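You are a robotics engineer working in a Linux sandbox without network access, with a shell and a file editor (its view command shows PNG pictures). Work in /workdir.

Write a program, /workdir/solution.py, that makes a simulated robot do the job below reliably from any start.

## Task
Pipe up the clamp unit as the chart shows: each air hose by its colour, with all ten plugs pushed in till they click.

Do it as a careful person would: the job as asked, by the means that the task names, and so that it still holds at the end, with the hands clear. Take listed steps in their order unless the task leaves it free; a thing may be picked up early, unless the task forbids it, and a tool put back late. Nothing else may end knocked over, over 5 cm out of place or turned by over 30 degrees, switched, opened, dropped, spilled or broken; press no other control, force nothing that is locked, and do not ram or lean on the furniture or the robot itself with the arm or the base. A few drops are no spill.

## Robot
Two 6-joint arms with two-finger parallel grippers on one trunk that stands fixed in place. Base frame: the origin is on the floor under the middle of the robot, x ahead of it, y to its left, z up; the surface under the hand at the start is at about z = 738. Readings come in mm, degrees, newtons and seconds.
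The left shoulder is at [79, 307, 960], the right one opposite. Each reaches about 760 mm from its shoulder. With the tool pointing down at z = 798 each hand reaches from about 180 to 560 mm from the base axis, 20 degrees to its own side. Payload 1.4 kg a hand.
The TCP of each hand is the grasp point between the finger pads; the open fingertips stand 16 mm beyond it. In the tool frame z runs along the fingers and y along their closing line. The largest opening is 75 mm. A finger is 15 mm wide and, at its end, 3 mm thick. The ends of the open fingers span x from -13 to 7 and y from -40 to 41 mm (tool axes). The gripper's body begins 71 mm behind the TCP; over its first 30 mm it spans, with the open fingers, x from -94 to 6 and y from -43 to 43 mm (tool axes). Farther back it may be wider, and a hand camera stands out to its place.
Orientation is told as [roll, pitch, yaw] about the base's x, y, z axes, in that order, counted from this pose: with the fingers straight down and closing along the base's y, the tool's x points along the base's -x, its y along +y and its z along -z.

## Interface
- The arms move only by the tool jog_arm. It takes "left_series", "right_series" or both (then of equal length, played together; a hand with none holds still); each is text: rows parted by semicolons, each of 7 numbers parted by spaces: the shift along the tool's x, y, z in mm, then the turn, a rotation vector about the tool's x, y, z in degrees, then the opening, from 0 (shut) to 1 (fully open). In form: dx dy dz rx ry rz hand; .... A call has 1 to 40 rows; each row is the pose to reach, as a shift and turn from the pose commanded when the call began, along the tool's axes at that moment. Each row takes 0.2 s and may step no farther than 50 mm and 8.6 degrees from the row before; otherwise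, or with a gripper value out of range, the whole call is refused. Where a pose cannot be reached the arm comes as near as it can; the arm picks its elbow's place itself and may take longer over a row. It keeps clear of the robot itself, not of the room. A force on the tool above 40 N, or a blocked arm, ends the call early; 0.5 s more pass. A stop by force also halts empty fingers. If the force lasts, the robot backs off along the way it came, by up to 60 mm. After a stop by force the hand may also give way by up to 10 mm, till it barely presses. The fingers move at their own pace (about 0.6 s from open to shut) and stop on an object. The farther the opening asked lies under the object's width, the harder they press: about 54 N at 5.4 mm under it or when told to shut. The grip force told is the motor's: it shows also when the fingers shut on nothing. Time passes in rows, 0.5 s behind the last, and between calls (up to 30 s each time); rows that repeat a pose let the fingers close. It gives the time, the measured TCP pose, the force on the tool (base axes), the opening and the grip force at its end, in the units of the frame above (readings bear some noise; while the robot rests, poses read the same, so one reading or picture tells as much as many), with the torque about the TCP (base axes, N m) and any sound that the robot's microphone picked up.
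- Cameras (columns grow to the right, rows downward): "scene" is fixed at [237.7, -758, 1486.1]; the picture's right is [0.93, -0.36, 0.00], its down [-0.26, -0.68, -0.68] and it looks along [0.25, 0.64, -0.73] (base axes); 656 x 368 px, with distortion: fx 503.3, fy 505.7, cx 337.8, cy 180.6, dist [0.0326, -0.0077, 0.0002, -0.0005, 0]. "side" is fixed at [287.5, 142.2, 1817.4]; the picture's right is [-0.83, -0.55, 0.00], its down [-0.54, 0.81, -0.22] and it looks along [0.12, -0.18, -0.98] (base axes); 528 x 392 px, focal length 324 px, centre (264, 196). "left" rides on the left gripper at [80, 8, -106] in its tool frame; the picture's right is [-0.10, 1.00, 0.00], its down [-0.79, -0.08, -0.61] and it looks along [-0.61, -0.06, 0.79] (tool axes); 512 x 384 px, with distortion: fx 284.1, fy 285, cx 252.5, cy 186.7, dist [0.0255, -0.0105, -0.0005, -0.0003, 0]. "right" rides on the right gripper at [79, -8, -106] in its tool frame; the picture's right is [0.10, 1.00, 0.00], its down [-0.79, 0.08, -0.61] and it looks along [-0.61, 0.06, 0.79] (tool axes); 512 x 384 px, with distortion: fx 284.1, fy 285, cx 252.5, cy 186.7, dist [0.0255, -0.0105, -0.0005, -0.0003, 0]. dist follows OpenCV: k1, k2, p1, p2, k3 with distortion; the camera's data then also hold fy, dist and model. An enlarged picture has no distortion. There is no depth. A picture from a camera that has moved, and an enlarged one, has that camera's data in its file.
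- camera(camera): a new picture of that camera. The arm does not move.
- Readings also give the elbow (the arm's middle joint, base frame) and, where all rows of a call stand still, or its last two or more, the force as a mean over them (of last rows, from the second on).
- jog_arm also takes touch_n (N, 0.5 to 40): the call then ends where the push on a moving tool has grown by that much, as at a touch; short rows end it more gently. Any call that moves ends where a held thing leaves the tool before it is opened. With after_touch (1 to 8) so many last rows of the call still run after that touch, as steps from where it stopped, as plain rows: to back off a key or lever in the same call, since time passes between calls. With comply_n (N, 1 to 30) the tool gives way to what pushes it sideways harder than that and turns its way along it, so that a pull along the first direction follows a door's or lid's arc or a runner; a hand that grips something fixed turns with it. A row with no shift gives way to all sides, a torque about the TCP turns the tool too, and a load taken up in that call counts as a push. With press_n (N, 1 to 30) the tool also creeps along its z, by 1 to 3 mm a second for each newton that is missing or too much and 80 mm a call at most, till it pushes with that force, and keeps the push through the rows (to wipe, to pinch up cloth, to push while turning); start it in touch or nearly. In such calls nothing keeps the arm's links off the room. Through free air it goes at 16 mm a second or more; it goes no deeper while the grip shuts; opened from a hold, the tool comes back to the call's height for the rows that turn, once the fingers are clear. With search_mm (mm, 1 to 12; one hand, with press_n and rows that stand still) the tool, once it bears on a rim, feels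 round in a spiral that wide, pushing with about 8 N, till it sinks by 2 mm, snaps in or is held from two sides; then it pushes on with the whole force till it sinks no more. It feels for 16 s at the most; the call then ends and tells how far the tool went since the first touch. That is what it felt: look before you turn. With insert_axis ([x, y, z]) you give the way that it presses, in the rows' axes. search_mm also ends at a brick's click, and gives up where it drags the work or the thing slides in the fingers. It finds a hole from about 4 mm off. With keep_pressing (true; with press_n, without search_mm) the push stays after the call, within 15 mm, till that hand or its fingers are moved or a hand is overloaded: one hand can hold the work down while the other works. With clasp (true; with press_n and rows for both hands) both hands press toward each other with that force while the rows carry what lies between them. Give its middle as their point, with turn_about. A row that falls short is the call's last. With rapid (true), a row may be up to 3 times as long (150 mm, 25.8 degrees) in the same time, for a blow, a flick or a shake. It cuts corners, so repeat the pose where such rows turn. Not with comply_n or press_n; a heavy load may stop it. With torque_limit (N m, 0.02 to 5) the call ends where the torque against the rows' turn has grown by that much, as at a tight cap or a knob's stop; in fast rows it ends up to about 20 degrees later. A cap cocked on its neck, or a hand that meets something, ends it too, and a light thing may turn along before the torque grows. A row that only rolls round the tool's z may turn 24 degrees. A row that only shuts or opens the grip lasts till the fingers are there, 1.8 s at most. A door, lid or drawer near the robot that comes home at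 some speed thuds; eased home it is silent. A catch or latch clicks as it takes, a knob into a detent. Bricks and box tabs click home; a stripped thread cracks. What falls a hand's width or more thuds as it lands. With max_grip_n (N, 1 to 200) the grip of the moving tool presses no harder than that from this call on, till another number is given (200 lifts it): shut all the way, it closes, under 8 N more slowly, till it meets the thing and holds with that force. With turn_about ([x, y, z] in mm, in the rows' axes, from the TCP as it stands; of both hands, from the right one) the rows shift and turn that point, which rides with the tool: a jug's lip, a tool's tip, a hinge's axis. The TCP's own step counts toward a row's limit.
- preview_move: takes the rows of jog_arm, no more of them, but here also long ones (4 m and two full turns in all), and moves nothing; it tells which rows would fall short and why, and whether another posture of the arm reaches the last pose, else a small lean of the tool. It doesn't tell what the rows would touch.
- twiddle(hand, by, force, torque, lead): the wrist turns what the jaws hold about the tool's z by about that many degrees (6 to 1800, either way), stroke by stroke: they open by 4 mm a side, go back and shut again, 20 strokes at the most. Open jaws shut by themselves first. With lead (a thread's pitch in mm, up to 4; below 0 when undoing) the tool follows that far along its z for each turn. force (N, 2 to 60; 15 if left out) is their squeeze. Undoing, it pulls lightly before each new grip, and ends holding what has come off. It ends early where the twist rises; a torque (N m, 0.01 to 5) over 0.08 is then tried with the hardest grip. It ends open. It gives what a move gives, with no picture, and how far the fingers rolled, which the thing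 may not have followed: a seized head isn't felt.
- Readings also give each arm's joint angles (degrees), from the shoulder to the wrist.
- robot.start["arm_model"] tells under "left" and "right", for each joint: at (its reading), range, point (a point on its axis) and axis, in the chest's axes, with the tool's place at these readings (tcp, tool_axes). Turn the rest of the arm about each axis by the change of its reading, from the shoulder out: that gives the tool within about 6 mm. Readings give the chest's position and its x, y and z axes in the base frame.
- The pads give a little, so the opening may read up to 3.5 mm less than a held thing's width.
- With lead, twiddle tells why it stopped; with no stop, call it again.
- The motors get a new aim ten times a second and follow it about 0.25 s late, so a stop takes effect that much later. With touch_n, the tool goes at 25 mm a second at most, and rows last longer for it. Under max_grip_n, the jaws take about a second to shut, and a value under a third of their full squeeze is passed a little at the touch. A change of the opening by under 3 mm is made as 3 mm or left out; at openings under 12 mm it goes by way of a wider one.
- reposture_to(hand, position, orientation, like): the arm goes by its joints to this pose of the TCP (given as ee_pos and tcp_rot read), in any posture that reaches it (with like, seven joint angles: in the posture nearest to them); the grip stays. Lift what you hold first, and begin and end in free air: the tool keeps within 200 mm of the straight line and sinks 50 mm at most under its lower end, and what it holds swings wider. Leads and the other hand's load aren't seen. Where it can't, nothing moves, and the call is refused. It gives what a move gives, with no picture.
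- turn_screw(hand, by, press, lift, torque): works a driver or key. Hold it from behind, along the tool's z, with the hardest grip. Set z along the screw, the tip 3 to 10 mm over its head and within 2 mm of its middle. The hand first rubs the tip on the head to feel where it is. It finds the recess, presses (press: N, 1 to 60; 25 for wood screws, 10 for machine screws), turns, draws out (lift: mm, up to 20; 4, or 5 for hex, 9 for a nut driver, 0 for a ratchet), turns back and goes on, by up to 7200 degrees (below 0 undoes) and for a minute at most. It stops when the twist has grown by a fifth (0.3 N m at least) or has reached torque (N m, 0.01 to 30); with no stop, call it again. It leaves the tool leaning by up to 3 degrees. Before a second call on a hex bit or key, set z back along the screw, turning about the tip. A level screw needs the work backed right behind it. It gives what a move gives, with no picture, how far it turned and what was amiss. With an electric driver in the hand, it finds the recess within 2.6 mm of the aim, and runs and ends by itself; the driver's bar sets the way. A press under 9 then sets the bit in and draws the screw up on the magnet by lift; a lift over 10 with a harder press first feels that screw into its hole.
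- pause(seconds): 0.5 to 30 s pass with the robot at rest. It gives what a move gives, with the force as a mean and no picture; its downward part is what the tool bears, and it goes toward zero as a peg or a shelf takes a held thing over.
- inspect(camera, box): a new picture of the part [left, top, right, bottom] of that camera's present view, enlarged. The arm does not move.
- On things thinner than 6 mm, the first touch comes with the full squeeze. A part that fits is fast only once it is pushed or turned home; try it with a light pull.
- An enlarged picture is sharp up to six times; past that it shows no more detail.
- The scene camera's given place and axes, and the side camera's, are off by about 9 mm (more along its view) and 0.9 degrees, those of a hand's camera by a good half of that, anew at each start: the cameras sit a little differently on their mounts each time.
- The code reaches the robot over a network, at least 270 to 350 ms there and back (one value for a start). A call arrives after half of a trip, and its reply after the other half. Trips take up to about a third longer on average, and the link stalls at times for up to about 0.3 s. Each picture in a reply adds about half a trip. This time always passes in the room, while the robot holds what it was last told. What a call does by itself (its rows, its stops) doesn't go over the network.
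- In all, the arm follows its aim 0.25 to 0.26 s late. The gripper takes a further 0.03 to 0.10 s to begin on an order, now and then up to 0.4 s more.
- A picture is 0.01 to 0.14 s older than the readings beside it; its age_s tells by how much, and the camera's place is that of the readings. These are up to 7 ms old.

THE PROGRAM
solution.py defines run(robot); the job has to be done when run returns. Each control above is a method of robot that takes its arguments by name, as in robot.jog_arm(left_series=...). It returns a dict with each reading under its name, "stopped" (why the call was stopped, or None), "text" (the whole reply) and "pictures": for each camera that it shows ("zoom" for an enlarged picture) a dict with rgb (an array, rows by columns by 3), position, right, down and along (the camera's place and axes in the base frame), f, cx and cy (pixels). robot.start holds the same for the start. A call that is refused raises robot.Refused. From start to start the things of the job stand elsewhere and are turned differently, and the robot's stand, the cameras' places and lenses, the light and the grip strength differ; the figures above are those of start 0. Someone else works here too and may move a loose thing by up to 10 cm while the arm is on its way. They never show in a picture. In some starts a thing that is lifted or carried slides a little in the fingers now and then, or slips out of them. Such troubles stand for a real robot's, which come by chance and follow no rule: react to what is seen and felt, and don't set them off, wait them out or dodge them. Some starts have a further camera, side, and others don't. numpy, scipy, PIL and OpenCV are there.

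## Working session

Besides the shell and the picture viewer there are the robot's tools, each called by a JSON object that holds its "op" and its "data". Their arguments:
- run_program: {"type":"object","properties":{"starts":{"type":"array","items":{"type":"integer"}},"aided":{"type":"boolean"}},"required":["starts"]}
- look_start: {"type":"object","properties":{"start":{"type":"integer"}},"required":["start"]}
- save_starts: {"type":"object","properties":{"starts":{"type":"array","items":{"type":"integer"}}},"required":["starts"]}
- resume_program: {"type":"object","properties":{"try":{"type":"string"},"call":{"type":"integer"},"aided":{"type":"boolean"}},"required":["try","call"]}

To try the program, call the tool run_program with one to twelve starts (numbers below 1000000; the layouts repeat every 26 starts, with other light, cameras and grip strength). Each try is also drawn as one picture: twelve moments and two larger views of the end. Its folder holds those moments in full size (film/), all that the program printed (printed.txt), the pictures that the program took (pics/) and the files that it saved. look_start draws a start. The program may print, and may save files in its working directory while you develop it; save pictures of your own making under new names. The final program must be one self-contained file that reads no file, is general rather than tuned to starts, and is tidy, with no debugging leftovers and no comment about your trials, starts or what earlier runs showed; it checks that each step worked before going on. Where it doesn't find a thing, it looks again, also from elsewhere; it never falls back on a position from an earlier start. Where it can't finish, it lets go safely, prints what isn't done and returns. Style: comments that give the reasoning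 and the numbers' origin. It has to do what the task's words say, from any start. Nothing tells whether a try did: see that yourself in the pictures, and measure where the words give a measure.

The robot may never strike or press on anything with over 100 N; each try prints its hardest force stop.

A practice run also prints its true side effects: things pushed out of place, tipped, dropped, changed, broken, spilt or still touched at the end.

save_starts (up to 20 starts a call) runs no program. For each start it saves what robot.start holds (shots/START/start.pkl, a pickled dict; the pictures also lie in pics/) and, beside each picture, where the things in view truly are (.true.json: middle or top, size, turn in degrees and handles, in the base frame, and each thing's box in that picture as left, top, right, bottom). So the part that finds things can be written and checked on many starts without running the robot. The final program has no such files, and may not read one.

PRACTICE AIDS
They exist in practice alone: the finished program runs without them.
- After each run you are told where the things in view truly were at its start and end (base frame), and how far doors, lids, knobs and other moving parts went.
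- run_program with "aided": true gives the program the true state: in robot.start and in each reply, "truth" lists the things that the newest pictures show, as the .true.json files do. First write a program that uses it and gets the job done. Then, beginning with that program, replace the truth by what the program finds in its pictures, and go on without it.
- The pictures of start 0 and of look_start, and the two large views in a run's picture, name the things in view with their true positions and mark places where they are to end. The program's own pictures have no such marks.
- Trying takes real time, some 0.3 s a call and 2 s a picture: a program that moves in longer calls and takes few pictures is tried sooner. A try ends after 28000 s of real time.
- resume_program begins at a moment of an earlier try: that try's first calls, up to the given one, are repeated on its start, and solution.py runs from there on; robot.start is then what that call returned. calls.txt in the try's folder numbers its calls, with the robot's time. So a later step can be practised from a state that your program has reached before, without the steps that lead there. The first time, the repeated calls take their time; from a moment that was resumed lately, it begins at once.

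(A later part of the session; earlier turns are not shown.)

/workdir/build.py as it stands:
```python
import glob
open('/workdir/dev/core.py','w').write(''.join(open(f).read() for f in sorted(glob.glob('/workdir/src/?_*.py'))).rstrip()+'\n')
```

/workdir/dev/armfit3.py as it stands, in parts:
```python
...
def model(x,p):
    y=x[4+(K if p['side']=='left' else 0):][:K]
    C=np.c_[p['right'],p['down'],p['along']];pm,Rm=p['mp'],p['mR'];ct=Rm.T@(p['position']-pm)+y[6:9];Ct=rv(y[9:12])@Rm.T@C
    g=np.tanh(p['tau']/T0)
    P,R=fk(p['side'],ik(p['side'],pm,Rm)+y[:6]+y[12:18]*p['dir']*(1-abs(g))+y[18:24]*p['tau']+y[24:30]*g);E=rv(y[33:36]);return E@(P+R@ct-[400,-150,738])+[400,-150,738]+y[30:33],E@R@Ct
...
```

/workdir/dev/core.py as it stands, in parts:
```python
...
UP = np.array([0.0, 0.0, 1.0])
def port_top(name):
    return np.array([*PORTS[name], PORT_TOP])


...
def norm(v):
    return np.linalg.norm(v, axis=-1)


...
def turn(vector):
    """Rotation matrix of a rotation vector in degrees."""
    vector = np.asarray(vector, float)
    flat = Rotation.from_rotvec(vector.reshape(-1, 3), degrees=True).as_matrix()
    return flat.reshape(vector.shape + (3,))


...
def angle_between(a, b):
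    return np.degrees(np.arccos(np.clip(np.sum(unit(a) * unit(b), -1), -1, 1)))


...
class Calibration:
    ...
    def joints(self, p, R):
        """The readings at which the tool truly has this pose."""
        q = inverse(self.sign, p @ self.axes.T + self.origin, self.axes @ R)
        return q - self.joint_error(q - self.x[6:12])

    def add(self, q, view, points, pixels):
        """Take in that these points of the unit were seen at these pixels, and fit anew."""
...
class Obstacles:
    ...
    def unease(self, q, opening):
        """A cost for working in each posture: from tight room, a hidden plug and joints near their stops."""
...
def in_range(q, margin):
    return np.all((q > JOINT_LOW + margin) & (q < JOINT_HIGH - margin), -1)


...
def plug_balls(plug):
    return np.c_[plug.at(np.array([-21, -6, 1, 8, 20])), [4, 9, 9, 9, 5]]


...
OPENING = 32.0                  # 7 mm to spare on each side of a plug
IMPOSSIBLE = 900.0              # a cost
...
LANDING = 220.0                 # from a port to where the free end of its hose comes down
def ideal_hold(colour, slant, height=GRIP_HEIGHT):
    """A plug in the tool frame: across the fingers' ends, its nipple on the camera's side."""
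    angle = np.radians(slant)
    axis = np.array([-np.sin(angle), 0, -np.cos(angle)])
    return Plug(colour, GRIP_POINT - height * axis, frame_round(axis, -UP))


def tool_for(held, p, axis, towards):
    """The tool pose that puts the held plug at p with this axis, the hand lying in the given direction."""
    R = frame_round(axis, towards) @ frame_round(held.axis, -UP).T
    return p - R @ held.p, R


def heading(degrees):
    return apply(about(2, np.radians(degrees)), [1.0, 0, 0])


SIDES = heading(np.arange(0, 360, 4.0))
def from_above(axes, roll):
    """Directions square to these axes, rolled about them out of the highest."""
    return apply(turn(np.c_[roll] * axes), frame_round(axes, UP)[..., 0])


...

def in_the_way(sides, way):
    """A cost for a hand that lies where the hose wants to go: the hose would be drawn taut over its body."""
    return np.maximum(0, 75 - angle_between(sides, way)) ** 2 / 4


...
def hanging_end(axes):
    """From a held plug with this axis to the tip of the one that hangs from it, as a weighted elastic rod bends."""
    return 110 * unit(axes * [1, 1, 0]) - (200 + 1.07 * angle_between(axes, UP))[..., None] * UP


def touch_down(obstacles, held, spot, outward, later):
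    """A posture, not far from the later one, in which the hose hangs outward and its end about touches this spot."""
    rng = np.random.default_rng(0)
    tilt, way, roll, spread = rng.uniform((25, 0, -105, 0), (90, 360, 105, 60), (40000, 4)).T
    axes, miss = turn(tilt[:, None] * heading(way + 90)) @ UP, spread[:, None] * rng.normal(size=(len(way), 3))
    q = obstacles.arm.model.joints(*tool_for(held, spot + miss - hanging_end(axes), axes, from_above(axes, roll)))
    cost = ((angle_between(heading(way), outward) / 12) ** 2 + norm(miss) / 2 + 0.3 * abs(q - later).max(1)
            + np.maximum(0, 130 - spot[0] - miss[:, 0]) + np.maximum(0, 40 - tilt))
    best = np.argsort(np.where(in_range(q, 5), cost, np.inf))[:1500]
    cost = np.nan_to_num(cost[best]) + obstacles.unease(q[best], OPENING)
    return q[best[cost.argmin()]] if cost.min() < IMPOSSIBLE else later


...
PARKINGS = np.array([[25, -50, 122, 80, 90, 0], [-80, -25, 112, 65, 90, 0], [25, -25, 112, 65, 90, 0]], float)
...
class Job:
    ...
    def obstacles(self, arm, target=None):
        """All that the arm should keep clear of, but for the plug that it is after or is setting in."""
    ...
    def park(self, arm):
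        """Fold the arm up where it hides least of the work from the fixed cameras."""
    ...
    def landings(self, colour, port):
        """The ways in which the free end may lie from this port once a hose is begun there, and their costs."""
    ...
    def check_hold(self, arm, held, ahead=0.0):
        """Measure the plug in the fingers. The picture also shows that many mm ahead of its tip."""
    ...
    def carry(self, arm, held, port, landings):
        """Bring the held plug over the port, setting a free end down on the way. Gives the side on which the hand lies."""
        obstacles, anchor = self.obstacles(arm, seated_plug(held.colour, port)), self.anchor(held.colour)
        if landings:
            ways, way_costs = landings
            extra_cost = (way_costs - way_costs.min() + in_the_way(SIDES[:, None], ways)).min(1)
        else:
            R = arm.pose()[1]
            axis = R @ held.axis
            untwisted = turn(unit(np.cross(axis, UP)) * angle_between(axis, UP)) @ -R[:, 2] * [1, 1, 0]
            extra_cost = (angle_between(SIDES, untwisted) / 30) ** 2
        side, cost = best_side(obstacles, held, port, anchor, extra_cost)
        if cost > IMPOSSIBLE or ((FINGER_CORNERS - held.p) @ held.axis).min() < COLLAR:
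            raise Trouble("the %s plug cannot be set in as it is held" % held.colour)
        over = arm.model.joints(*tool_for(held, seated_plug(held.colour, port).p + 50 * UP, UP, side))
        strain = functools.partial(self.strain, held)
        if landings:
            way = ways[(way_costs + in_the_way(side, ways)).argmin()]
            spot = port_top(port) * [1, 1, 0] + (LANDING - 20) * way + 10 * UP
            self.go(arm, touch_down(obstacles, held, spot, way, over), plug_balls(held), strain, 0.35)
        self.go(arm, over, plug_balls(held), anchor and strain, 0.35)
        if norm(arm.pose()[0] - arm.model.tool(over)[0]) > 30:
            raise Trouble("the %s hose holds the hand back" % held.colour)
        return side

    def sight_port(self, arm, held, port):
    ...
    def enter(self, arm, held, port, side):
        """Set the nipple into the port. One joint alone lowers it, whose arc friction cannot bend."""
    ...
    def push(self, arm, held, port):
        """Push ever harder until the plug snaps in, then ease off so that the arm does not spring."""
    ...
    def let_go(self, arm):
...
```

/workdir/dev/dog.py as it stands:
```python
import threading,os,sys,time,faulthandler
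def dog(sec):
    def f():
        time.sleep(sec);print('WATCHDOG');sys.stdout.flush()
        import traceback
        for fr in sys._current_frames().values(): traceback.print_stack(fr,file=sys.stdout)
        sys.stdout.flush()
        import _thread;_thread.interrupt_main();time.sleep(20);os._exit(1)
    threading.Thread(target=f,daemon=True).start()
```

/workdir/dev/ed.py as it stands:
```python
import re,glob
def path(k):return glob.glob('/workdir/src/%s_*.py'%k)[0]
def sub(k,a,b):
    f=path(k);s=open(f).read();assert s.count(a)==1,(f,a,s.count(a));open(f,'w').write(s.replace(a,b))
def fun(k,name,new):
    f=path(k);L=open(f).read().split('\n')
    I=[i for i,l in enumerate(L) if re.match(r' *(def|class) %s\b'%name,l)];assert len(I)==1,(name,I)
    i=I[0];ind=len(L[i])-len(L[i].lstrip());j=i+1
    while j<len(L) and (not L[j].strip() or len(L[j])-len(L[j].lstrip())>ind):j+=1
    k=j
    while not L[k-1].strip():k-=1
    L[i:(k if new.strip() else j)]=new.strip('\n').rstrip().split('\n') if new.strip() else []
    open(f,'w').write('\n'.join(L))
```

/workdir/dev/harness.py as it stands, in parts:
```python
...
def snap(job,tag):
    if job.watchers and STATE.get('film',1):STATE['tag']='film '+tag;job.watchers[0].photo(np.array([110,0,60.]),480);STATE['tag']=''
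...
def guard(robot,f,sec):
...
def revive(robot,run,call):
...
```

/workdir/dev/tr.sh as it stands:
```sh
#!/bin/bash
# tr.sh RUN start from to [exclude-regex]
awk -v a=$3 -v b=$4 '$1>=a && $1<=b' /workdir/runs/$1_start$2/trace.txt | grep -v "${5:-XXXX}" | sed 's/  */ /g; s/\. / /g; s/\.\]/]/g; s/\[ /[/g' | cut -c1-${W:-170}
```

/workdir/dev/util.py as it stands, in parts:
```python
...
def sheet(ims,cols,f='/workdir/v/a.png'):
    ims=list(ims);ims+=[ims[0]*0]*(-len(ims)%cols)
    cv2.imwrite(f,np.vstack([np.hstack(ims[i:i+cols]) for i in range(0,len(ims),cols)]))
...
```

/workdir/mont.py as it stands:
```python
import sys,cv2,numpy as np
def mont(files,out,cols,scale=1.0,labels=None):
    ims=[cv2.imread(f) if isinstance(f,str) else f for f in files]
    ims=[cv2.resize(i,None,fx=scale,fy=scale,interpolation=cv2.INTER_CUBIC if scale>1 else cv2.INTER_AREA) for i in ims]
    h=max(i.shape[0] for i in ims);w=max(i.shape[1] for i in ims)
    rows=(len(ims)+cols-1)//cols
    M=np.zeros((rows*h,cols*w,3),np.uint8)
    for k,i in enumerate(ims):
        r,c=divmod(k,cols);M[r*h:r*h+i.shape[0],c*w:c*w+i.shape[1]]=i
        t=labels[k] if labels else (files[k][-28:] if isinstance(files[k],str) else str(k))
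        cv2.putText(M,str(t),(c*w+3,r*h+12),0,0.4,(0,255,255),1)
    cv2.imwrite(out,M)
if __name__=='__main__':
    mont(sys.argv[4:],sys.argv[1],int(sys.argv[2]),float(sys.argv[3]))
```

View /workdir/v/a.png

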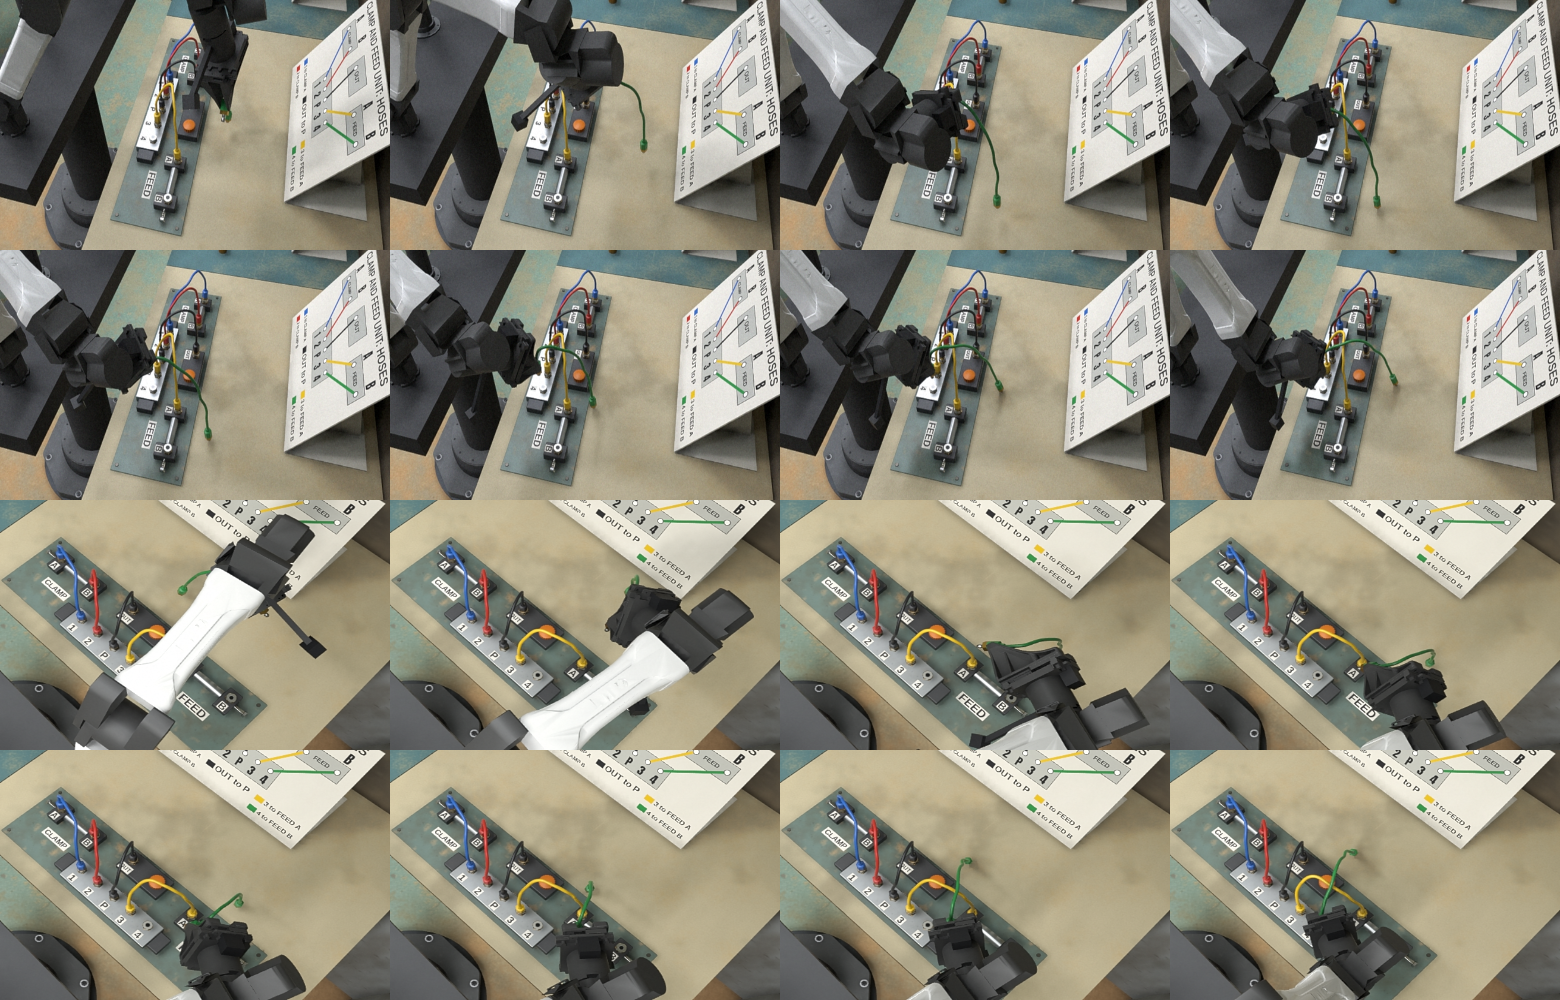

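```bash
cd /workdir/dev; cat > t.py <<'E'
from ed import *
fun('g','touch_down','''
def leaning(obstacles, held, spot, outward, later):
    """A posture, not far from the later one, in which the hose leans outward and would hang down to about this spot."""
    rng = np.random.default_rng(0)
    tilt, way, roll, spread = rng.uniform((15, 0, -105, 0), (90, 360, 105, 60), (40000, 4)).T
    axes, miss = turn(tilt[:, None] * heading(way + 90)) @ UP, spread[:, None] * rng.normal(size=(len(way), 3))
    q = obstacles.arm.model.joints(*tool_for(held, spot + miss - hanging_end(axes), axes, from_above(axes, roll)))
    cost = ((angle_between(heading(way), outward) / 12) ** 2 + norm(miss) / 2 + 0.3 * abs(q - later).max(1)
            + np.maximum(0, min(0, 130 - spot[0]) - miss[:, 0]) + np.maximum(0, 40 - tilt))
    best = np.argsort(np.where(in_range(q, 5), cost, np.inf))[:1500]
    cost = np.nan_to_num(cost[best]) + obstacles.unease(q[best], OPENING)
    return q[best[cost.argmin()]] if cost.min() < IMPOSSIBLE else later
''')
sub('h','''        strain = functools.partial(self.strain, held)
        if landings:
            way = ways[(way_costs + in_the_way(side, ways)).argmin()]
            spot = port_top(port) * [1, 1, 0] + (LANDING - 20) * way + 10 * UP
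            self.go(arm, touch_down(obstacles, held, spot, way, over), plug_balls(held), strain, 0.35)
        self.go(arm, over, plug_balls(held), anchor and strain, 0.35)
''','''        strain = functools.partial(self.strain, held)
        if landings:
            # The end has to bear on the table before the plug is turned upright, or the hose would swing round.
            foot, way = port_top(port) * [1, 1, 0], ways[(way_costs + in_the_way(side, ways, 60)).argmin()]
            low = leaning(obstacles, held, foot + 135 * way - 135 * UP, way, over)
            high = leaning(obstacles, held, foot + (LANDING - 20) * way + 10 * UP, way, low)
            self.go(arm, high, plug_balls(held), strain, 0.35)
            self.go(arm, low, plug_balls(held), functools.partial(lifting, held), 0.35)
        self.go(arm, over, plug_balls(held), strain if anchor else functools.partial(lifting, held), 0.35)
''')
sub('h','in_the_way(SIDES[:, None], ways)','in_the_way(SIDES[:, None], ways, 60)')
fun('g','in_the_way','''
def in_the_way(sides, way, room=75):
    """A cost for a hand that lies where the hose wants to go: the hose would be drawn taut over its body."""
    return np.maximum(0, room - angle_between(sides, way)) ** 2 / 4
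''')
sub('g','''def leaning(obstacles''','''def lifting(held, places, axes):
    """A cost for tool poses that take the weight off the hose's free end."""
    return np.maximum(0, 100 + (places + axes @ held.p + hanging_end(axes @ held.axis))[..., 2]) ** 2 / 300


def leaning(obstacles''')
E
python3 t.py; cd ..; python3 build.py; cat > solution.py <<'E'
import sys;sys.path.insert(0,'/workdir/dev')
import harness,core,pickle,numpy as np
def f(r,keep):
    q=r.start['left_joint angles']
    run,n0,side,c,port=('032_start21',452,1,'green','4') if abs(q[3]-117)<8 else ('032_start12',781,0,'yellow','3')
    job=harness.revive(r,run,n0);arm=job.arms[side];job.loose[c]=[];job.curves.pop(c,None)
    q=arm.q;arm.q=core.PARKINGS[0];L=job.landings(c,port);arm.q=q
    held=job.check_hold(arm,core.ideal_hold(c,56))[0]
    go=job.go
    def go2(*a,**k):go(*a,**k);harness.snap(job,'x')
    job.go=go2
    side=job.carry(arm,held,port,L);held=job.enter(arm,held,port,side);harness.snap(job,'x');job.push(arm,held,port);job.seated.add(port);job.let_go(arm);job.park(arm)
def run(robot):harness.guard(robot,f,400)
E
grep raise_hose runs/032_start12/trace.txt | tail -7 | cut -c1-60
```

```text
781  1458    move raise_hose<set_in<handle 3 l [-12.  46.  3
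834  1562    move lift<raise_hose<set_in 1 l [  9.  62.  47.
920  1682    move lift<raise_hose<set_in 1 l [  5.  74.  22.
1014  1826    move lift<raise_hose<set_in 1 l [  6.  56.  65
1049  1889    move lift<raise_hose<set_in 1 l [   4.   67.  
1096  1977    move lift<raise_hose<set_in 1 l [  4.  53.  68
1122  2019    move lift<raise_hose<set_in 1 l [  6.  70.  30
```

{"op": "resume_program", "data": {"try": "032_start21", "call": 452}}

```text
start 21: the program crashed; ended at 900 s after 48 calls; force stops 0; side effects: none; picture: runs/034_start21/film.png
truly, at the start (base frame, mm): black air hose middle [507.0, -174.0, 736.0]; black hose plug middle [504.0, -8.0, 739.0], turned 11.0 degrees; black hose plug middle [512.0, -340.0, 739.0], turned 17.0 degrees; blue air hose middle [445.0, 182.0, 753.0]; blue hose plug middle [477.0, 342.0, 739.0], turned -6.0 degrees; blue hose plug middle [373.0, 35.0, 760.0], turned 147.0 degrees; red air hose middle [586.0, -166.0, 736.0]; red hose plug middle [582.0, 0.0, 739.0], turned 7.0 degrees; red hose plug middle [591.0, -332.0, 739.0], turned 17.0 degrees; yellow air hose middle [629.0, -115.0, 740.0]; yellow hose plug middle [676.0, 44.0, 739.0], turned -16.0 degrees; yellow hose plug middle [572.0, -272.0, 740.0], turned 161.0 degrees; green air hose middle [649.0, -123.0, 736.0]; green hose plug middle [649.0, 43.0, 739.0], turned -1.0 degrees; green hose plug middle [648.0, -289.0, 739.0], turned -1.0 degrees; bronze element middle [432.0, 418.0, 753.0], turned -89.0 degrees
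truly, at the end (base frame, mm): black air hose middle [400.0, -83.0, 868.0]; black hose plug middle [442.0, -61.0, 777.0], turned -82.0 degrees; black hose plug middle [355.0, -99.0, 777.0], turned 142.0 degrees; blue air hose middle [393.0, 62.0, 861.0]; blue hose plug middle [354.0, -7.0, 778.0], turned 49.0 degrees; blue hose plug middle [425.0, 138.0, 777.0], turned -9.0 degrees; red air hose middle [394.0, -11.0, 866.0]; red hose plug middle [427.0, 38.0, 777.0], turned -61.0 degrees; red hose plug middle [354.0, -53.0, 777.0], turned 145.0 degrees; yellow air hose middle [403.0, -171.0, 863.0]; yellow hose plug middle [434.0, -232.0, 777.0], turned 150.0 degrees; yellow hose plug middle [356.0, -145.0, 777.0], turned -151.0 degrees; green air hose middle [447.0, -220.0, 839.0]; green hose plug middle [552.0, -256.0, 750.0], turned 60.0 degrees; green hose plug middle [358.0, -191.0, 777.0], turned -85.0 degrees; bronze element middle [432.0, 418.0, 753.0], turned -89.0 degrees
ame]["position"]
          ~~~~~~~~~~~~~~~~~~~~~~~~~~~~^^^^^^
KeyError: 'scene'
Traceback (most recent call last):
  File "solution.py", line 13, in run
    def run(robot):harness.guard(robot,f,400)
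                   ~~~~~~~~~~~~~^^^^^^^^^^^^^
  File "/workdir/dev/harness.py", line 108, in guard
    pickle.dump((PH,keep),open('log.pkl','wb'))
    ~~~~~~~~~~~^^^^^^^^^^^^^^^^^^^^^^^^^^^^^^^^
AttributeError: Can't get local object 'f.<locals>.go2'
```

```bash
cd /workdir/dev; grep "carry" ../runs/034_start21/trace.txt | cut -c1-150; cat > t.py <<'E'
from util import *
F=sorted(glob.glob('/workdir/runs/034_start21/pics/*_zoom.png'),key=lambda f:int(f.split('/')[-1].split('_')[0]))
I=[cv2.imread(f) for f in F];w=I[1].shape[1]
sheet([cv2.resize(i,(390,222)) for i in I if i.shape[1]==w][:4],4)
E
python3 t.py
```

```text
461   820    move go<carry 3 r [-19.  12. 110.  33.  19.  -9.] [  63. -167.  267.] err [ 1.  -0.6 -1.9]
464   836    move go<carry 3 r [-14.  25. 134.   0.  20. -18.] [  14. -122.  110.] err [ 2.6 -2.  -1.9]
466   843    move go<carry 3 r [ -2.   6. 148.  -5.  38. -50.] [  -3. -103.  110.] err [ 1.2 -0.9  1. ]
    side=job.carry(arm,held,port,L);held=job.enter(arm,held,port,side);harness.snap(job,'x');job.push(arm,held,port);job.seated.add(port);job.let_go(a
```

View /workdir/v/a.png

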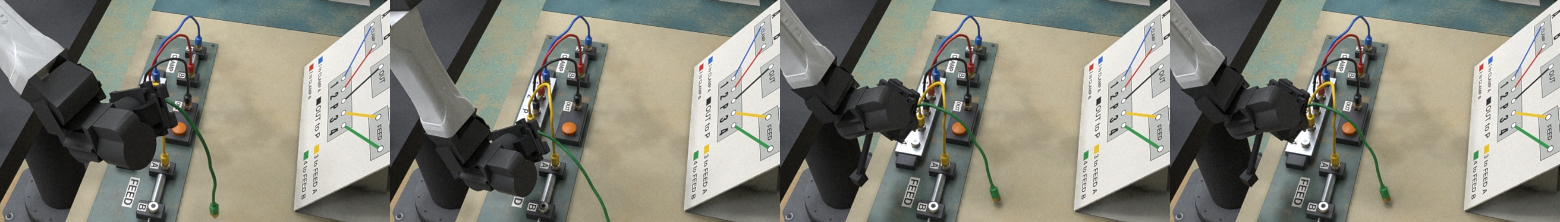

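```bash
cd /workdir/dev; export W=150; ./tr.sh 032 12 816 842 "creep\|move"; ./tr.sh 032 12 998 1020 "creep\|move"; echo; ./tr.sh 032 102 374 400 "creep\|move"; ./tr.sh 032 102 599 615 "creep\|move"; ./tr.sh 032 102 843 892 "creep\|move"; echo;  ./tr.sh 032 119 223 298 "creep\|move"
```

```text
816 1526 survey yellow ['p[139 88.1 22.7] tilt 31 az 111 s0.79']
817 1526 choose cost 11/11 op 32 [-3 -0 11.5] [7 63 54 47 61 -60] [139 88 23] {}
817 1526 ## taking the yellow hose to port FEED A with the left arm
820 1538 look #473 p[137.9 86.4 22.3] tilt 32 az 111 s0.90 in tool [-30.8 -0.6 -31.8]
823 1542 look #475 p[137.9 86.4 22 ] tilt 32 az 111 s0.88 in tool [-14.9 4.2 -18.7]
825 1546 look #476 p[139.8 83 19.7] tilt 42 az 110 s0.79 in tool [-5.1 -1.3 2.5]
827 1549 look #477 p[141.2 79.1 19.4] tilt 46 az 106 s0.82 in tool [-4.5 2.6 -0.5]
829 1552 look #478 p[141.8 77.7 18.5] tilt 48 az 106 s0.76 in tool [-2.3 1.9 0 ]
831 1556 look #479 p[141.7 76 17.9] tilt 51 az 105 s0.79 in tool [-2.1 1.2 0.4]
833 1558 hold #480 [-2.3 0.4 0.4] slant 81.1 y 0.1 s0.71 w14.9
836 1562 hold #482 [-2.3 0.5 0.4] slant 81.2 y 0.0 s0.77 w14.9
838 1567 ## the yellow plug cannot be set in as it is held
998 1795 survey yellow ['p[152 63.7 24.6] tilt 16 az 99 s0.94']
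999 1795 choose cost 112/112 op 32 [-3 0 11.5] [5 59 68 27 49 -59] [152 64 25] {}
999 1795 ## taking the yellow hose to port FEED A with the left arm
1002 1806 look #598 p[151.1 61.8 25.3] tilt 16 az 99 s0.91 in tool [-25.5 -0.6 -34.1]
1005 1810 look #600 p[151.5 60.5 24 ] tilt 20 az 101 s0.88 in tool [-11.8 -1.4 -15.5]
1007 1814 look #601 p[152.8 58.8 23.2] tilt 25 az 107 s0.81 in tool [-4.4 1.4 -3.8]
1009 1817 look #602 p[155.4 58.6 21.5] tilt 37 az 94 s0.82 in tool [-1.7 -2 -3.8]
1011 1820 look #603 p[156.1 60.6 20.6] tilt 38 az 96 s0.84 in tool [1 -1.7 -1.4]
1013 1822 hold #604 [1.9 0.5 -0.6] slant 79.1 y 0.0 s0.75 w15.5
1016 1826 hold #606 [1.5 0.4 -0.9] slant 80.1 y 0.0 s0.74 w14.9
1018 1831 ## the yellow plug cannot be set in as it is held

374 644 choose cost 19/19 op 32 [-3 -0 11.5] [-6 53 85 37 118 -78] [225 38 11] {'red': ['blue']}
374 644 ## taking the blue hose to port 1 with the right arm
377 672 look #219 p[225.5 36.4 12.5] tilt 87 az -61 s0.88 in tool [-38.2 2.3 -5.3]
380 676 look #221 p[225.4 36.4 11.9] tilt 87 az -61 s0.86 in tool [-20.6 -0.8 -1.4]
382 680 look #222 p[226.1 36.7 11.1] tilt 87 az -61 s0.84 in tool [-5.8 -4.1 -1.2]
384 683 look #223 p[226.3 36.9 11.1] tilt 86 az -60 s0.87 in tool [-1.6 -1.8 -0.6]
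386 686 look #224 p[223 41 11.9] tilt 87 az -61 s0.86 in tool [-0.9 1.1 8.2]
388 690 look #225 p[221.5 45.8 11.9] tilt 87 az -62 s0.85 in tool [-1.2 2.5 6.2]
390 693 look #226 p[221.6 51.8 11.6] tilt 87 az -61 s0.86 in tool [-1.2 2.2 6.1]
392 696 look #227 p[221 57.6 11.4] tilt 87 az -61 s0.84 in tool [-1.3 2.7 6.2]
394 699 hold #228 [-0.9 0 7.6] slant 61.7 y -0.6 s0.58 w16.1
397 707 hold #230 [-2.1 -0 7.7] slant 62.4 y -0.5 s0.69 w15.8
599 1045 survey red ['p[144.7 123.6 8.6] tilt 90 az 101 s0.89', 'p[151.7 -196.2 7.9] tilt 90 az -98 s0.87']
600 1045 choose cost 340/340 op 43 [-3.1 -3.5 11.6] [-18 36 110 12 116 112] [232 26 15] {}
600 1045 ## taking the yellow hose to port FEED A with the right arm
603 1061 look #356 p[233.4 24.2 13 ] tilt 63 az 39 s0.90 in tool [-29.1 3.4 -24.8]
605 1066 ## the yellow plug cannot be taken as it lies
612 1072 survey yellow ['p[232.5 25.8 14.9] tilt 63 az 39 s0.87']
613 1072 choose cost 398/398 op 43 [-3.1 -4 11.6] [-18 36 110 12 116 112] [232 26 15] {}
613 1072 ## taking the yellow hose to port FEED A with the right arm
843 1487 survey red ['p[218.6 -26.8 14.8] tilt 60 az -28 s0.72']
844 1487 choose cost 17/17 op 38 [-3 -0 11.5] [-30 32 114 15 76 -106] [219 -27 15] {}
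844 1487 ## taking the red hose to port CLAMP B with the right arm
847 1500 look #502 p[218.8 -26.9 14.7] tilt 60 az -28 s0.91 in tool [-33 6.9 -15.9]
850 1504 look #504 p[218 -25.4 14 ] tilt 60 az -28 s0.87 in tool [-12.1 3.5 -6.8]
852 1508 look #505 p[218.3 -25.5 13.8] tilt 60 az -28 s0.91 in tool [-0.3 4.7 1.4]
854 1512 look #506 p[218.5 -25.7 14.4] tilt 60 az -28 s0.90 in tool [-0.4 4.7 1.4]
856 1515 look #507 p[218.4 -25.4 14.4] tilt 60 az -28 s0.91 in tool [-0.4 4.7 1.4]
858 1518 look #508 p[218.5 -25.3 14.5] tilt 60 az -28 s0.92 in tool [-0.4 4.7 1.4]
860 1521 hold #509 [-2.3 -0.5 5.3] slant 67.1 y 0.1 s0.61 w16.1
863 1524 hold #511 [-1.3 -0.1 4.8] slant 69.4 y -0.5 s0.76 w16.1
865 1530 ## the red plug cannot be set in as it is held
872 1534 survey red ['p[224.6 -19 15.2] tilt 59 az -23 s0.69']
873 1534 choose cost 55/55 op 43 [-3 -0 11.5] [-20 57 69 66 97 -107] [225 -19 15] {}
873 1534 ## taking the red hose to port CLAMP B with the right arm
876 1545 look #519 p[225.6 -19.4 14.6] tilt 60 az -22 s0.91 in tool [-36.2 -2.4 -8.9]
879 1549 look #521 p[225.3 -18.2 14 ] tilt 60 az -22 s0.91 in tool [-13.4 -2.4 -5.5]
881 1553 look #522 p[224.4 -17 13.7] tilt 64 az -22 s0.84 in tool [1.8 -1.5 -0.2]
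883 1556 look #523 p[224.4 -16.7 14.1] tilt 64 az -23 s0.86 in tool [1.1 -1 -0.8]
885 1559 hold #524 [1.3 -0.1 -0.8] slant 67.6 y -0.6 s0.72 w14.5
888 1562 hold #526 [1.4 -0.1 -0.8] slant 67.9 y -0.6 s0.74 w14.5
890 1568 ## the red plug cannot be set in as it is held

223 359 survey yellow ['p[176.9 -174.7 12.6] tilt 81 az -108 s0.60']
224 359 choose cost 80/80 op 43 [-3.5 4 12.5] [-9 59 69 26 85 82] [177 -175 13] {}
224 359 ## taking the yellow hose to port FEED A with the left arm
227 390 look #132 p[191.9 -188.8 12.5] tilt 69 az -66 s0.75 in tool [-23 5 -47.4]
229 396 ## the yellow plug cannot be taken as it lies
239 400 survey yellow ['p[198 -175.4 12.4] tilt 75 az -86 s0.60']
240 400 choose cost 81/78 op 31 [-3 -0 11.5] [-15 73 36 66 78 105] [198 -175 12] p[141.3 122.6 28 ] tilt 45 az 50 s0.00 {}
240 400 ## shifting the yellow hose with the left arm
243 415 look #143 p[190.2 -177 17.1] tilt 64 az -45 s0.57 in tool [-38.6 -34 -47.3]
245 426 look #144 p[189 -178.2 19.1] tilt 47 az -45 s0.89 in tool [-31.2 -16.8 -65.8]
247 431 look #145 p[184.5 -175.4 23.2] tilt 51 az -25 s0.57 in tool [-42.4 5.3 -61.5]
250 438 look #147 p[188.3 -186.7 18.9] tilt 51 az -34 s0.88 in tool [-9.2 -3.8 -64.2]
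252 442 look #148 p[189.8 -197.4 15.6] tilt 56 az -32 s0.89 in tool [-10 1 -55]
254 445 look #149 p[187.5 -200.3 14.1] tilt 60 az -31 s0.92 in tool [-8.2 0.5 -46.9]
256 448 look #150 p[184.5 -203.1 14.1] tilt 63 az -28 s0.92 in tool [-7.9 -0.4 -46.1]
258 452 look #151 p[181.7 -207.2 12.4] tilt 66 az -29 s0.93 in tool [-6.3 -2 -45.9]
260 455 look #152 p[175.1 -214.9 12.6] tilt 67 az -31 s0.93 in tool [-7.9 -4.1 -45.5]
262 458 look #153 p[170.3 -224.7 12.8] tilt 65 az -35 s0.95 in tool [-9.4 -3.6 -45.4]
264 463 ## the fingers do not get round the yellow plug
274 468 survey yellow ['p[159.4 -218.2 19.2] tilt 51 az -58 s0.89']
275 468 choose cost 57/57 op 32 [-3.1 -1.6 11.7] [-13 67 77 -8 24 -98] [159 -218 19] {}
275 468 ## taking the yellow hose to port FEED A with the left arm
278 482 look #164 p[158.5 -219.2 17.9] tilt 51 az -58 s0.88 in tool [-23.3 -0.6 -34.1]
281 485 look #166 p[158.5 -219 17.4] tilt 51 az -58 s0.73 in tool [-8.5 4.6 -14.3]
283 489 look #167 p[158.4 -219.2 17.5] tilt 51 az -58 s0.56 in tool [-0.3 4.2 -0.3]
285 492 hold #168 [-1.5 0.5 3.1] slant 97.4 y -0.2 s0.43 w16.4
288 497 hold #170 [-2.3 0.5 1.3] slant 89.6 y -0.6 s0.57 w16.4
290 503 ## the yellow plug cannot be set in as it is held
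```

```bash
cd /workdir; sed -n '/^def resting/,/^def find_port/p' src/d_plug.py | head -150; grep -n "^def \|^class " src/d_plug.py
```

```text
def resting(p, axis):
    """Prior of a loose plug: it mostly rests on the table or leans on the chart, and never tip upwards."""
    rise = axis[..., 2]
    flank = FLAT_RADIUS * np.sqrt(np.maximum(1 - rise ** 2, 0))
    lowest = p[..., 2] + np.minimum.reduce([TIP * rise - flank / 3, COLLAR * rise - flank, NECK * rise - flank])
    on_table = lowest / np.where(lowest > 0, 5, 1.5)
    on_chart = 3 + abs((p - [CHART_FOOT, 0, 0]) @ CHART_NORMAL) / 10
    return np.stack([np.minimum(on_table, on_chart), np.minimum(rise, 0) / 0.3], -1)


def all_directions(count):
    """Unit vectors spread evenly from straight up to a little under the level."""
    height = np.linspace(0.99, -0.25, count)
    angle = np.arange(count) * np.pi * (3 - np.sqrt(5))
    return np.c_[np.sqrt(1 - height ** 2) * np.cos(angle), np.sqrt(1 - height ** 2) * np.sin(angle), height]


def spot_plugs(view, colour, count):
    """Rough poses of what looks most like plugs of this colour: brass next to a thick blob of it."""
    def depth_inside(mask):
        return cv2.distanceTransform(mask.astype(np.uint8), cv2.DIST_L2, 5).clip(0, 1e3) * mm

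    pixels = np.dstack(np.indices(view.rgb.shape[:2])[::-1])
    rays = view.ray(pixels)
    distance = (view.p[2] - 12) / np.maximum(-rays[..., 2], 0.05)
    mm = distance / view.f
    blob = depth_inside(tint(view, colour) > 0.5)
    if colour == "yellow":                          # collar and body run together
        merit, offset = np.minimum(blob, 12) / 2 - 2, 0
    else:
        merit, offset = np.minimum(depth_inside(tint(view, "brass") > 0.4), 4) - 1, (COLLAR + BODY) / 2
        merit -= 0.4 * np.maximum(depth_inside(blob < 4.5) - 10, 0) + 0.05 * depth_inside(blob < 6).clip(0, 20) - 0.5
    merit *= np.all(abs((view.p + distance[..., None] * rays)[..., :2] - [250, 0]) < [380, 600], -1)
    for name in PORTS:                              # the ports' nuts are of brass as well
        nut = port_top(name) - 10 * UP
        merit[norm(pixels - view.project(nut)) * norm(nut - view.p) < 13 * view.f] = 0
    axes = all_directions(160)
    raised = np.maximum(0, np.arange(len(axes)) % 7 - 4) * 45.0
    plugs = []
    for _ in range(count):
        peak = np.unravel_index(merit.argmax(), merit.shape)
        if merit[peak] <= 0:
            break
        merit[norm(pixels - pixels[peak]) * mm[peak] < 14] = 0
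        places = view.p + np.outer(distance[peak] - raised, rays[peak]) - offset * axes
        plugs.append(rough_fit(view, colour, places, axes, 2.5, resting))
    return sorted(plugs, key=lambda plug: -plug.score)


def refit(view, plug, prior):
    """Find again a plug that should be within a few millimetres of the given pose."""
    rough = rough_fit(view, plug.colour, np.tile(plug.p, (30, 1)), np.tile(plug.axis, (30, 1)), 2.5, prior)
    rough.R = frame_round(rough.axis, plug.R[:, 0])
    return fine_fit(view, [rough, plug], prior)


def port_edges(eye):
    """A port: a bevelled steel sleeve on a brass nut. The origin is the middle of its top."""
    edges = round_edges(eye, [(z, 9.8) for z in np.linspace(-7.3, -1.7, 8)])
    facing = np.arctan2(eye[1], eye[0])
    rims = [(9.0, 0, 0), (9.8, -8.05, 0)] + [(9.0, 0, np.pi)] * int(unit(eye)[2] > 0.03)
    for radius, z, side in rims:
        for angle in facing + side + np.linspace(-1.15, 1.15, 8):
            out = np.array([np.cos(angle), np.sin(angle), 0])
            edges.append((radius * out + z * UP, np.cross(UP, out)))
    return edges + hexagon_edges(eye, 10.8, np.linspace(-12.4, -9.2, 3), ())


def find_port(view, expected):
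12:class Plug:
31:def frame_round(axis, towards):
38:def tint(view, colour):
54:def colour_match(view, colour, distance):
79:def rough_fit(view, colour, places, axes, scatter, prior):
98:def hexagon_edges(eye, radius, lengthwise, rings):
115:def round_edges(eye, profile):
125:def plug_edges(eye):
132:def find_edges(view, points, directions, reach):
153:def edge_fit(view, p, R, edges, prior, reaches):
172:def fine_fit(view, guesses, prior):
199:def resting(p, axis):
209:def all_directions(count):
216:def spot_plugs(view, colour, count):
248:def refit(view, plug, prior):
255:def port_edges(eye):
267:def find_port(view, expected):
```

```bash
cd /workdir/dev; export W=190; ./tr.sh 032 12 268 286 "creep\|hold\|look"; ./tr.sh 032 12 582 592 "creep\|hold\|look"; ./tr.sh 032 2 333 341 "creep\|hold\|look"; ./tr.sh 032 8 165 215 "creep\|hold\|look\|port \[\|press [0-9] "| head -24;  ./tr.sh 032 8 385 410 "creep\|hold\|look\|port \[\|press [0-9] "
```

```text
268 487 move raise_hose<set_in<handle 3 l [-10 43 48 78 56 102] [111 161 280] err [-0 1.6 -4.5]
273 510 move go<carry<set_in 3 l [46 78 3 39 164 -27] [120 -100 279] err [2 -3.9 4.7]
274 519 ## !call 274 jog_arm {'stopped': 'stopped in row 32 (left hand): the arm was blocked; the commanded pose is now the measured one'}
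275 520 move go<carry<set_in 3 l [48 79 2 82 149 53] [58 -109 164] err [71.4 -61.1 57 ]
277 533 ## !call 277 jog_arm {'stopped': 'stopped in row 12 (left hand): the arm was blocked; the commanded pose is now the measured one'}
278 535 move go<lay_down<handle 3 l [-5 61 2 87 56 104] [161 128 343] err [60 -14.8 20.2]
279 536 ## !call 279 jog_arm {'heard': 'thud'}
279 536 ## the left arm was stopped on its way
280 539 ## !call 280 jog_arm {'left hand out of reach, approached as far as the arm can': 'row 3 (row 3: joint 3, 4 at its end (1 is at the shoulder); short by 23.0 mm and 5.0 degrees)'}
281 540 move go<park<survey 3 l [-5 59 5 86 56 103] [159 127 353] err [459.4 -41.2 74.3]
281 540 ## the left arm was stopped on its way
282 547 ## !call 282 jog_arm {'stopped': 'stopped in row 25 (left hand): the arm was blocked; the commanded pose is now the measured one'}
283 548 move go<park<survey 3 l [14 46 2 87 88 -3] [76 80 401] err [377 -87.3 122.6]
283 548 ## the left arm was stopped on its way
284 550 ## !call 284 jog_arm {'left hand out of reach, approached as far as the arm can': 'row 3 (row 3: joint 3, 4 at its end (1 is at the shoulder); short by 16.0 mm and 2.0 degrees)'}
285 552 move go<park<survey 3 l [14 44 8 85 88 -2] [76 80 394] err [376.6 -87.7 115.4]
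285 552 ## the left arm was stopped on its way
286 557 move go<park<survey 3 l [25 -50 122 81 90 0] [-303 168 281] err [-2.5 0.7 1.9]
586 1084 ## !call 586 jog_arm {'left hand out of reach, approached as far as the arm can': 'row 3 (row 3: joint 3 at its end (1 is at the shoulder); short by 15.0 mm and 3.0 degrees)'}
587 1085 move go<carry<set_in 3 l [40 72 5 26 154 -29] [171 -75 335] err [53.9 20.6 61.6]
589 1103 ## !call 589 jog_arm {'stopped': 'stopped in row 35 (left hand): the arm was blocked; the commanded pose is now the measured one'}
590 1104 move go<lay_down<handle 3 l [-7 60 3 87 55 103] [159 139 346] err [59.3 -11.3 23.9]
591 1106 ## !call 591 jog_arm {'heard': 'thud'}
591 1106 ## the left arm was stopped on its way
592 1108 ## !call 592 jog_arm {'left hand out of reach, approached as far as the arm can': 'row 4 (row 4: joint 3 at its end (1 is at the shoulder); short by 4.0 mm and 4.0 degrees)'}
333 596 press 8 True F [2.3 -0.4 11.7] tip z -14.8 lean 0.5
334 598 press 2 True F [1 -0.2 6.5] tip z -13.3 lean 0.2
335 600 press 0 True F [-0.6 -0.2 1.2] tip z -12.6 lean 0.3
337 604 move let_go<handle<step 1 r [0 26 131 37 22 -106] [95 -178 81] err [8.7 6.3 -3.1]
338 607 ## !call 338 jog_arm {'stopped': 'stopped in row 5 (right hand): the force on the tool passed its limit at 46 N (the readings are from after the stop); the commanded pose is now the 
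339 608 move go<park<survey 3 r [3 26 125 44 32 -93] [96 -185 80] err [153.8 95.2 -216.4]
339 608 ## the right arm was stopped on its way
340 614 move go<park<survey 3 r [26 -51 122 80 90 1] [-59 -279 299] err [-1.3 2 2.4]
177 346 press 12 True F [2.9 -2.2 16.5] tip z -6.8 lean 0.7
178 348 press 16 True F [-0.3 0.1 19 ] tip z -7.9 lean 0.8
179 349 press 19 True F [1 -1.1 23.7] tip z -9.1 lean 0.9
180 351 press 22 True F [-0.3 -0.3 26.4] tip z -10.1 lean 1.1
181 353 press 25 True F [1.4 -1.8 30.3] tip z -11.4 lean 1.2
182 354 press 28 True F [-1.9 0.3 32.1] tip z -15.7 lean 1.6
183 356 press 31 True F [3.7 -4 35.2] tip z -16.2 lean 1.6
184 358 press 34 True F [4 -3.7 38.2] tip z -17.1 lean 1.5
185 360 press 12 True F [-1.8 1.4 17.5] tip z -7.5 lean 0.7
187 364 ## the blue plug did not click in port 1
188 367 move lift<set_in<handle 1 l [48 49 82 64 27 -108] [11 104 98] err [0.2 0.8 -3.2]
189 369 move lift<set_in<handle 1 l [48 47 80 69 27 -108] [10 105 119] err [-1 1.2 -3.9]
191 376 move go<carry<set_in 3 l [51 20 135 -28 42 -31] [3 112 107] err [0.2 3.8 -2.7]
194 381 move enter<set_in<handle 1 l [51 26 137 -35 42 -30] [2 112 79] err [-1.2 4.1 -2.9]
201 395 move enter<set_in<handle 1 l [51 26 136 -35 42 -30] [3 108 81] err [0.7 0 -0.9]
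209 409 press 12 True F [-1.3 -5.1 10.7] tip z -12.6 lean 1.6
210 411 press 16 True F [-1.4 -3.2 15.7] tip z -15.7 lean 2.0
211 413 !call 211 jog_arm {'heard': 'snap'}
211 413 press 19 True F [-0.2 -6.2 18.8] tip z -20.5 lean 1.8
393 756 press 12 True F [3.3 -1.5 14.9] tip z -7.8 lean 1.6
394 757 press 16 True F [5.5 -1.8 19.3] tip z -9.1 lean 1.6
395 759 press 19 True F [1.6 -1.8 22.2] tip z -10.2 lean 1.5
396 761 press 22 True F [1 -0.8 24.2] tip z -11.7 lean 1.2
397 762 press 25 True F [4.1 -2.2 27.5] tip z -12.8 lean 1.3
398 764 press 28 True F [2.7 -1.6 29.6] tip z -16.5 lean 1.1
399 766 press 31 True F [2.8 -0.7 33.2] tip z -18.4 lean 0.9
400 767 press 34 True F [3.9 -1.1 36.2] tip z -19.4 lean 0.9
401 770 press 12 True F [-0.3 0.9 16.9] tip z -9.0 lean 1.9
403 774 ## the red plug did not click in port CLAMP B
404 776 move lift<set_in<handle 1 l [39 51 74 67 35 -109] [84 149 90] err [-0.5 0.5 -3.3]
405 779 move lift<set_in<handle 1 l [39 50 72 71 35 -109] [84 150 112] err [-0.5 0.7 -3.1]
407 784 move go<carry<set_in 3 l [39 50 72 69 34 -107] [87 148 105] err [1.7 1.3 1.7]
410 788 move enter<set_in<handle 1 l [39 53 74 63 34 -107] [87 147 77] err [2.2 0.8 1.8]
```

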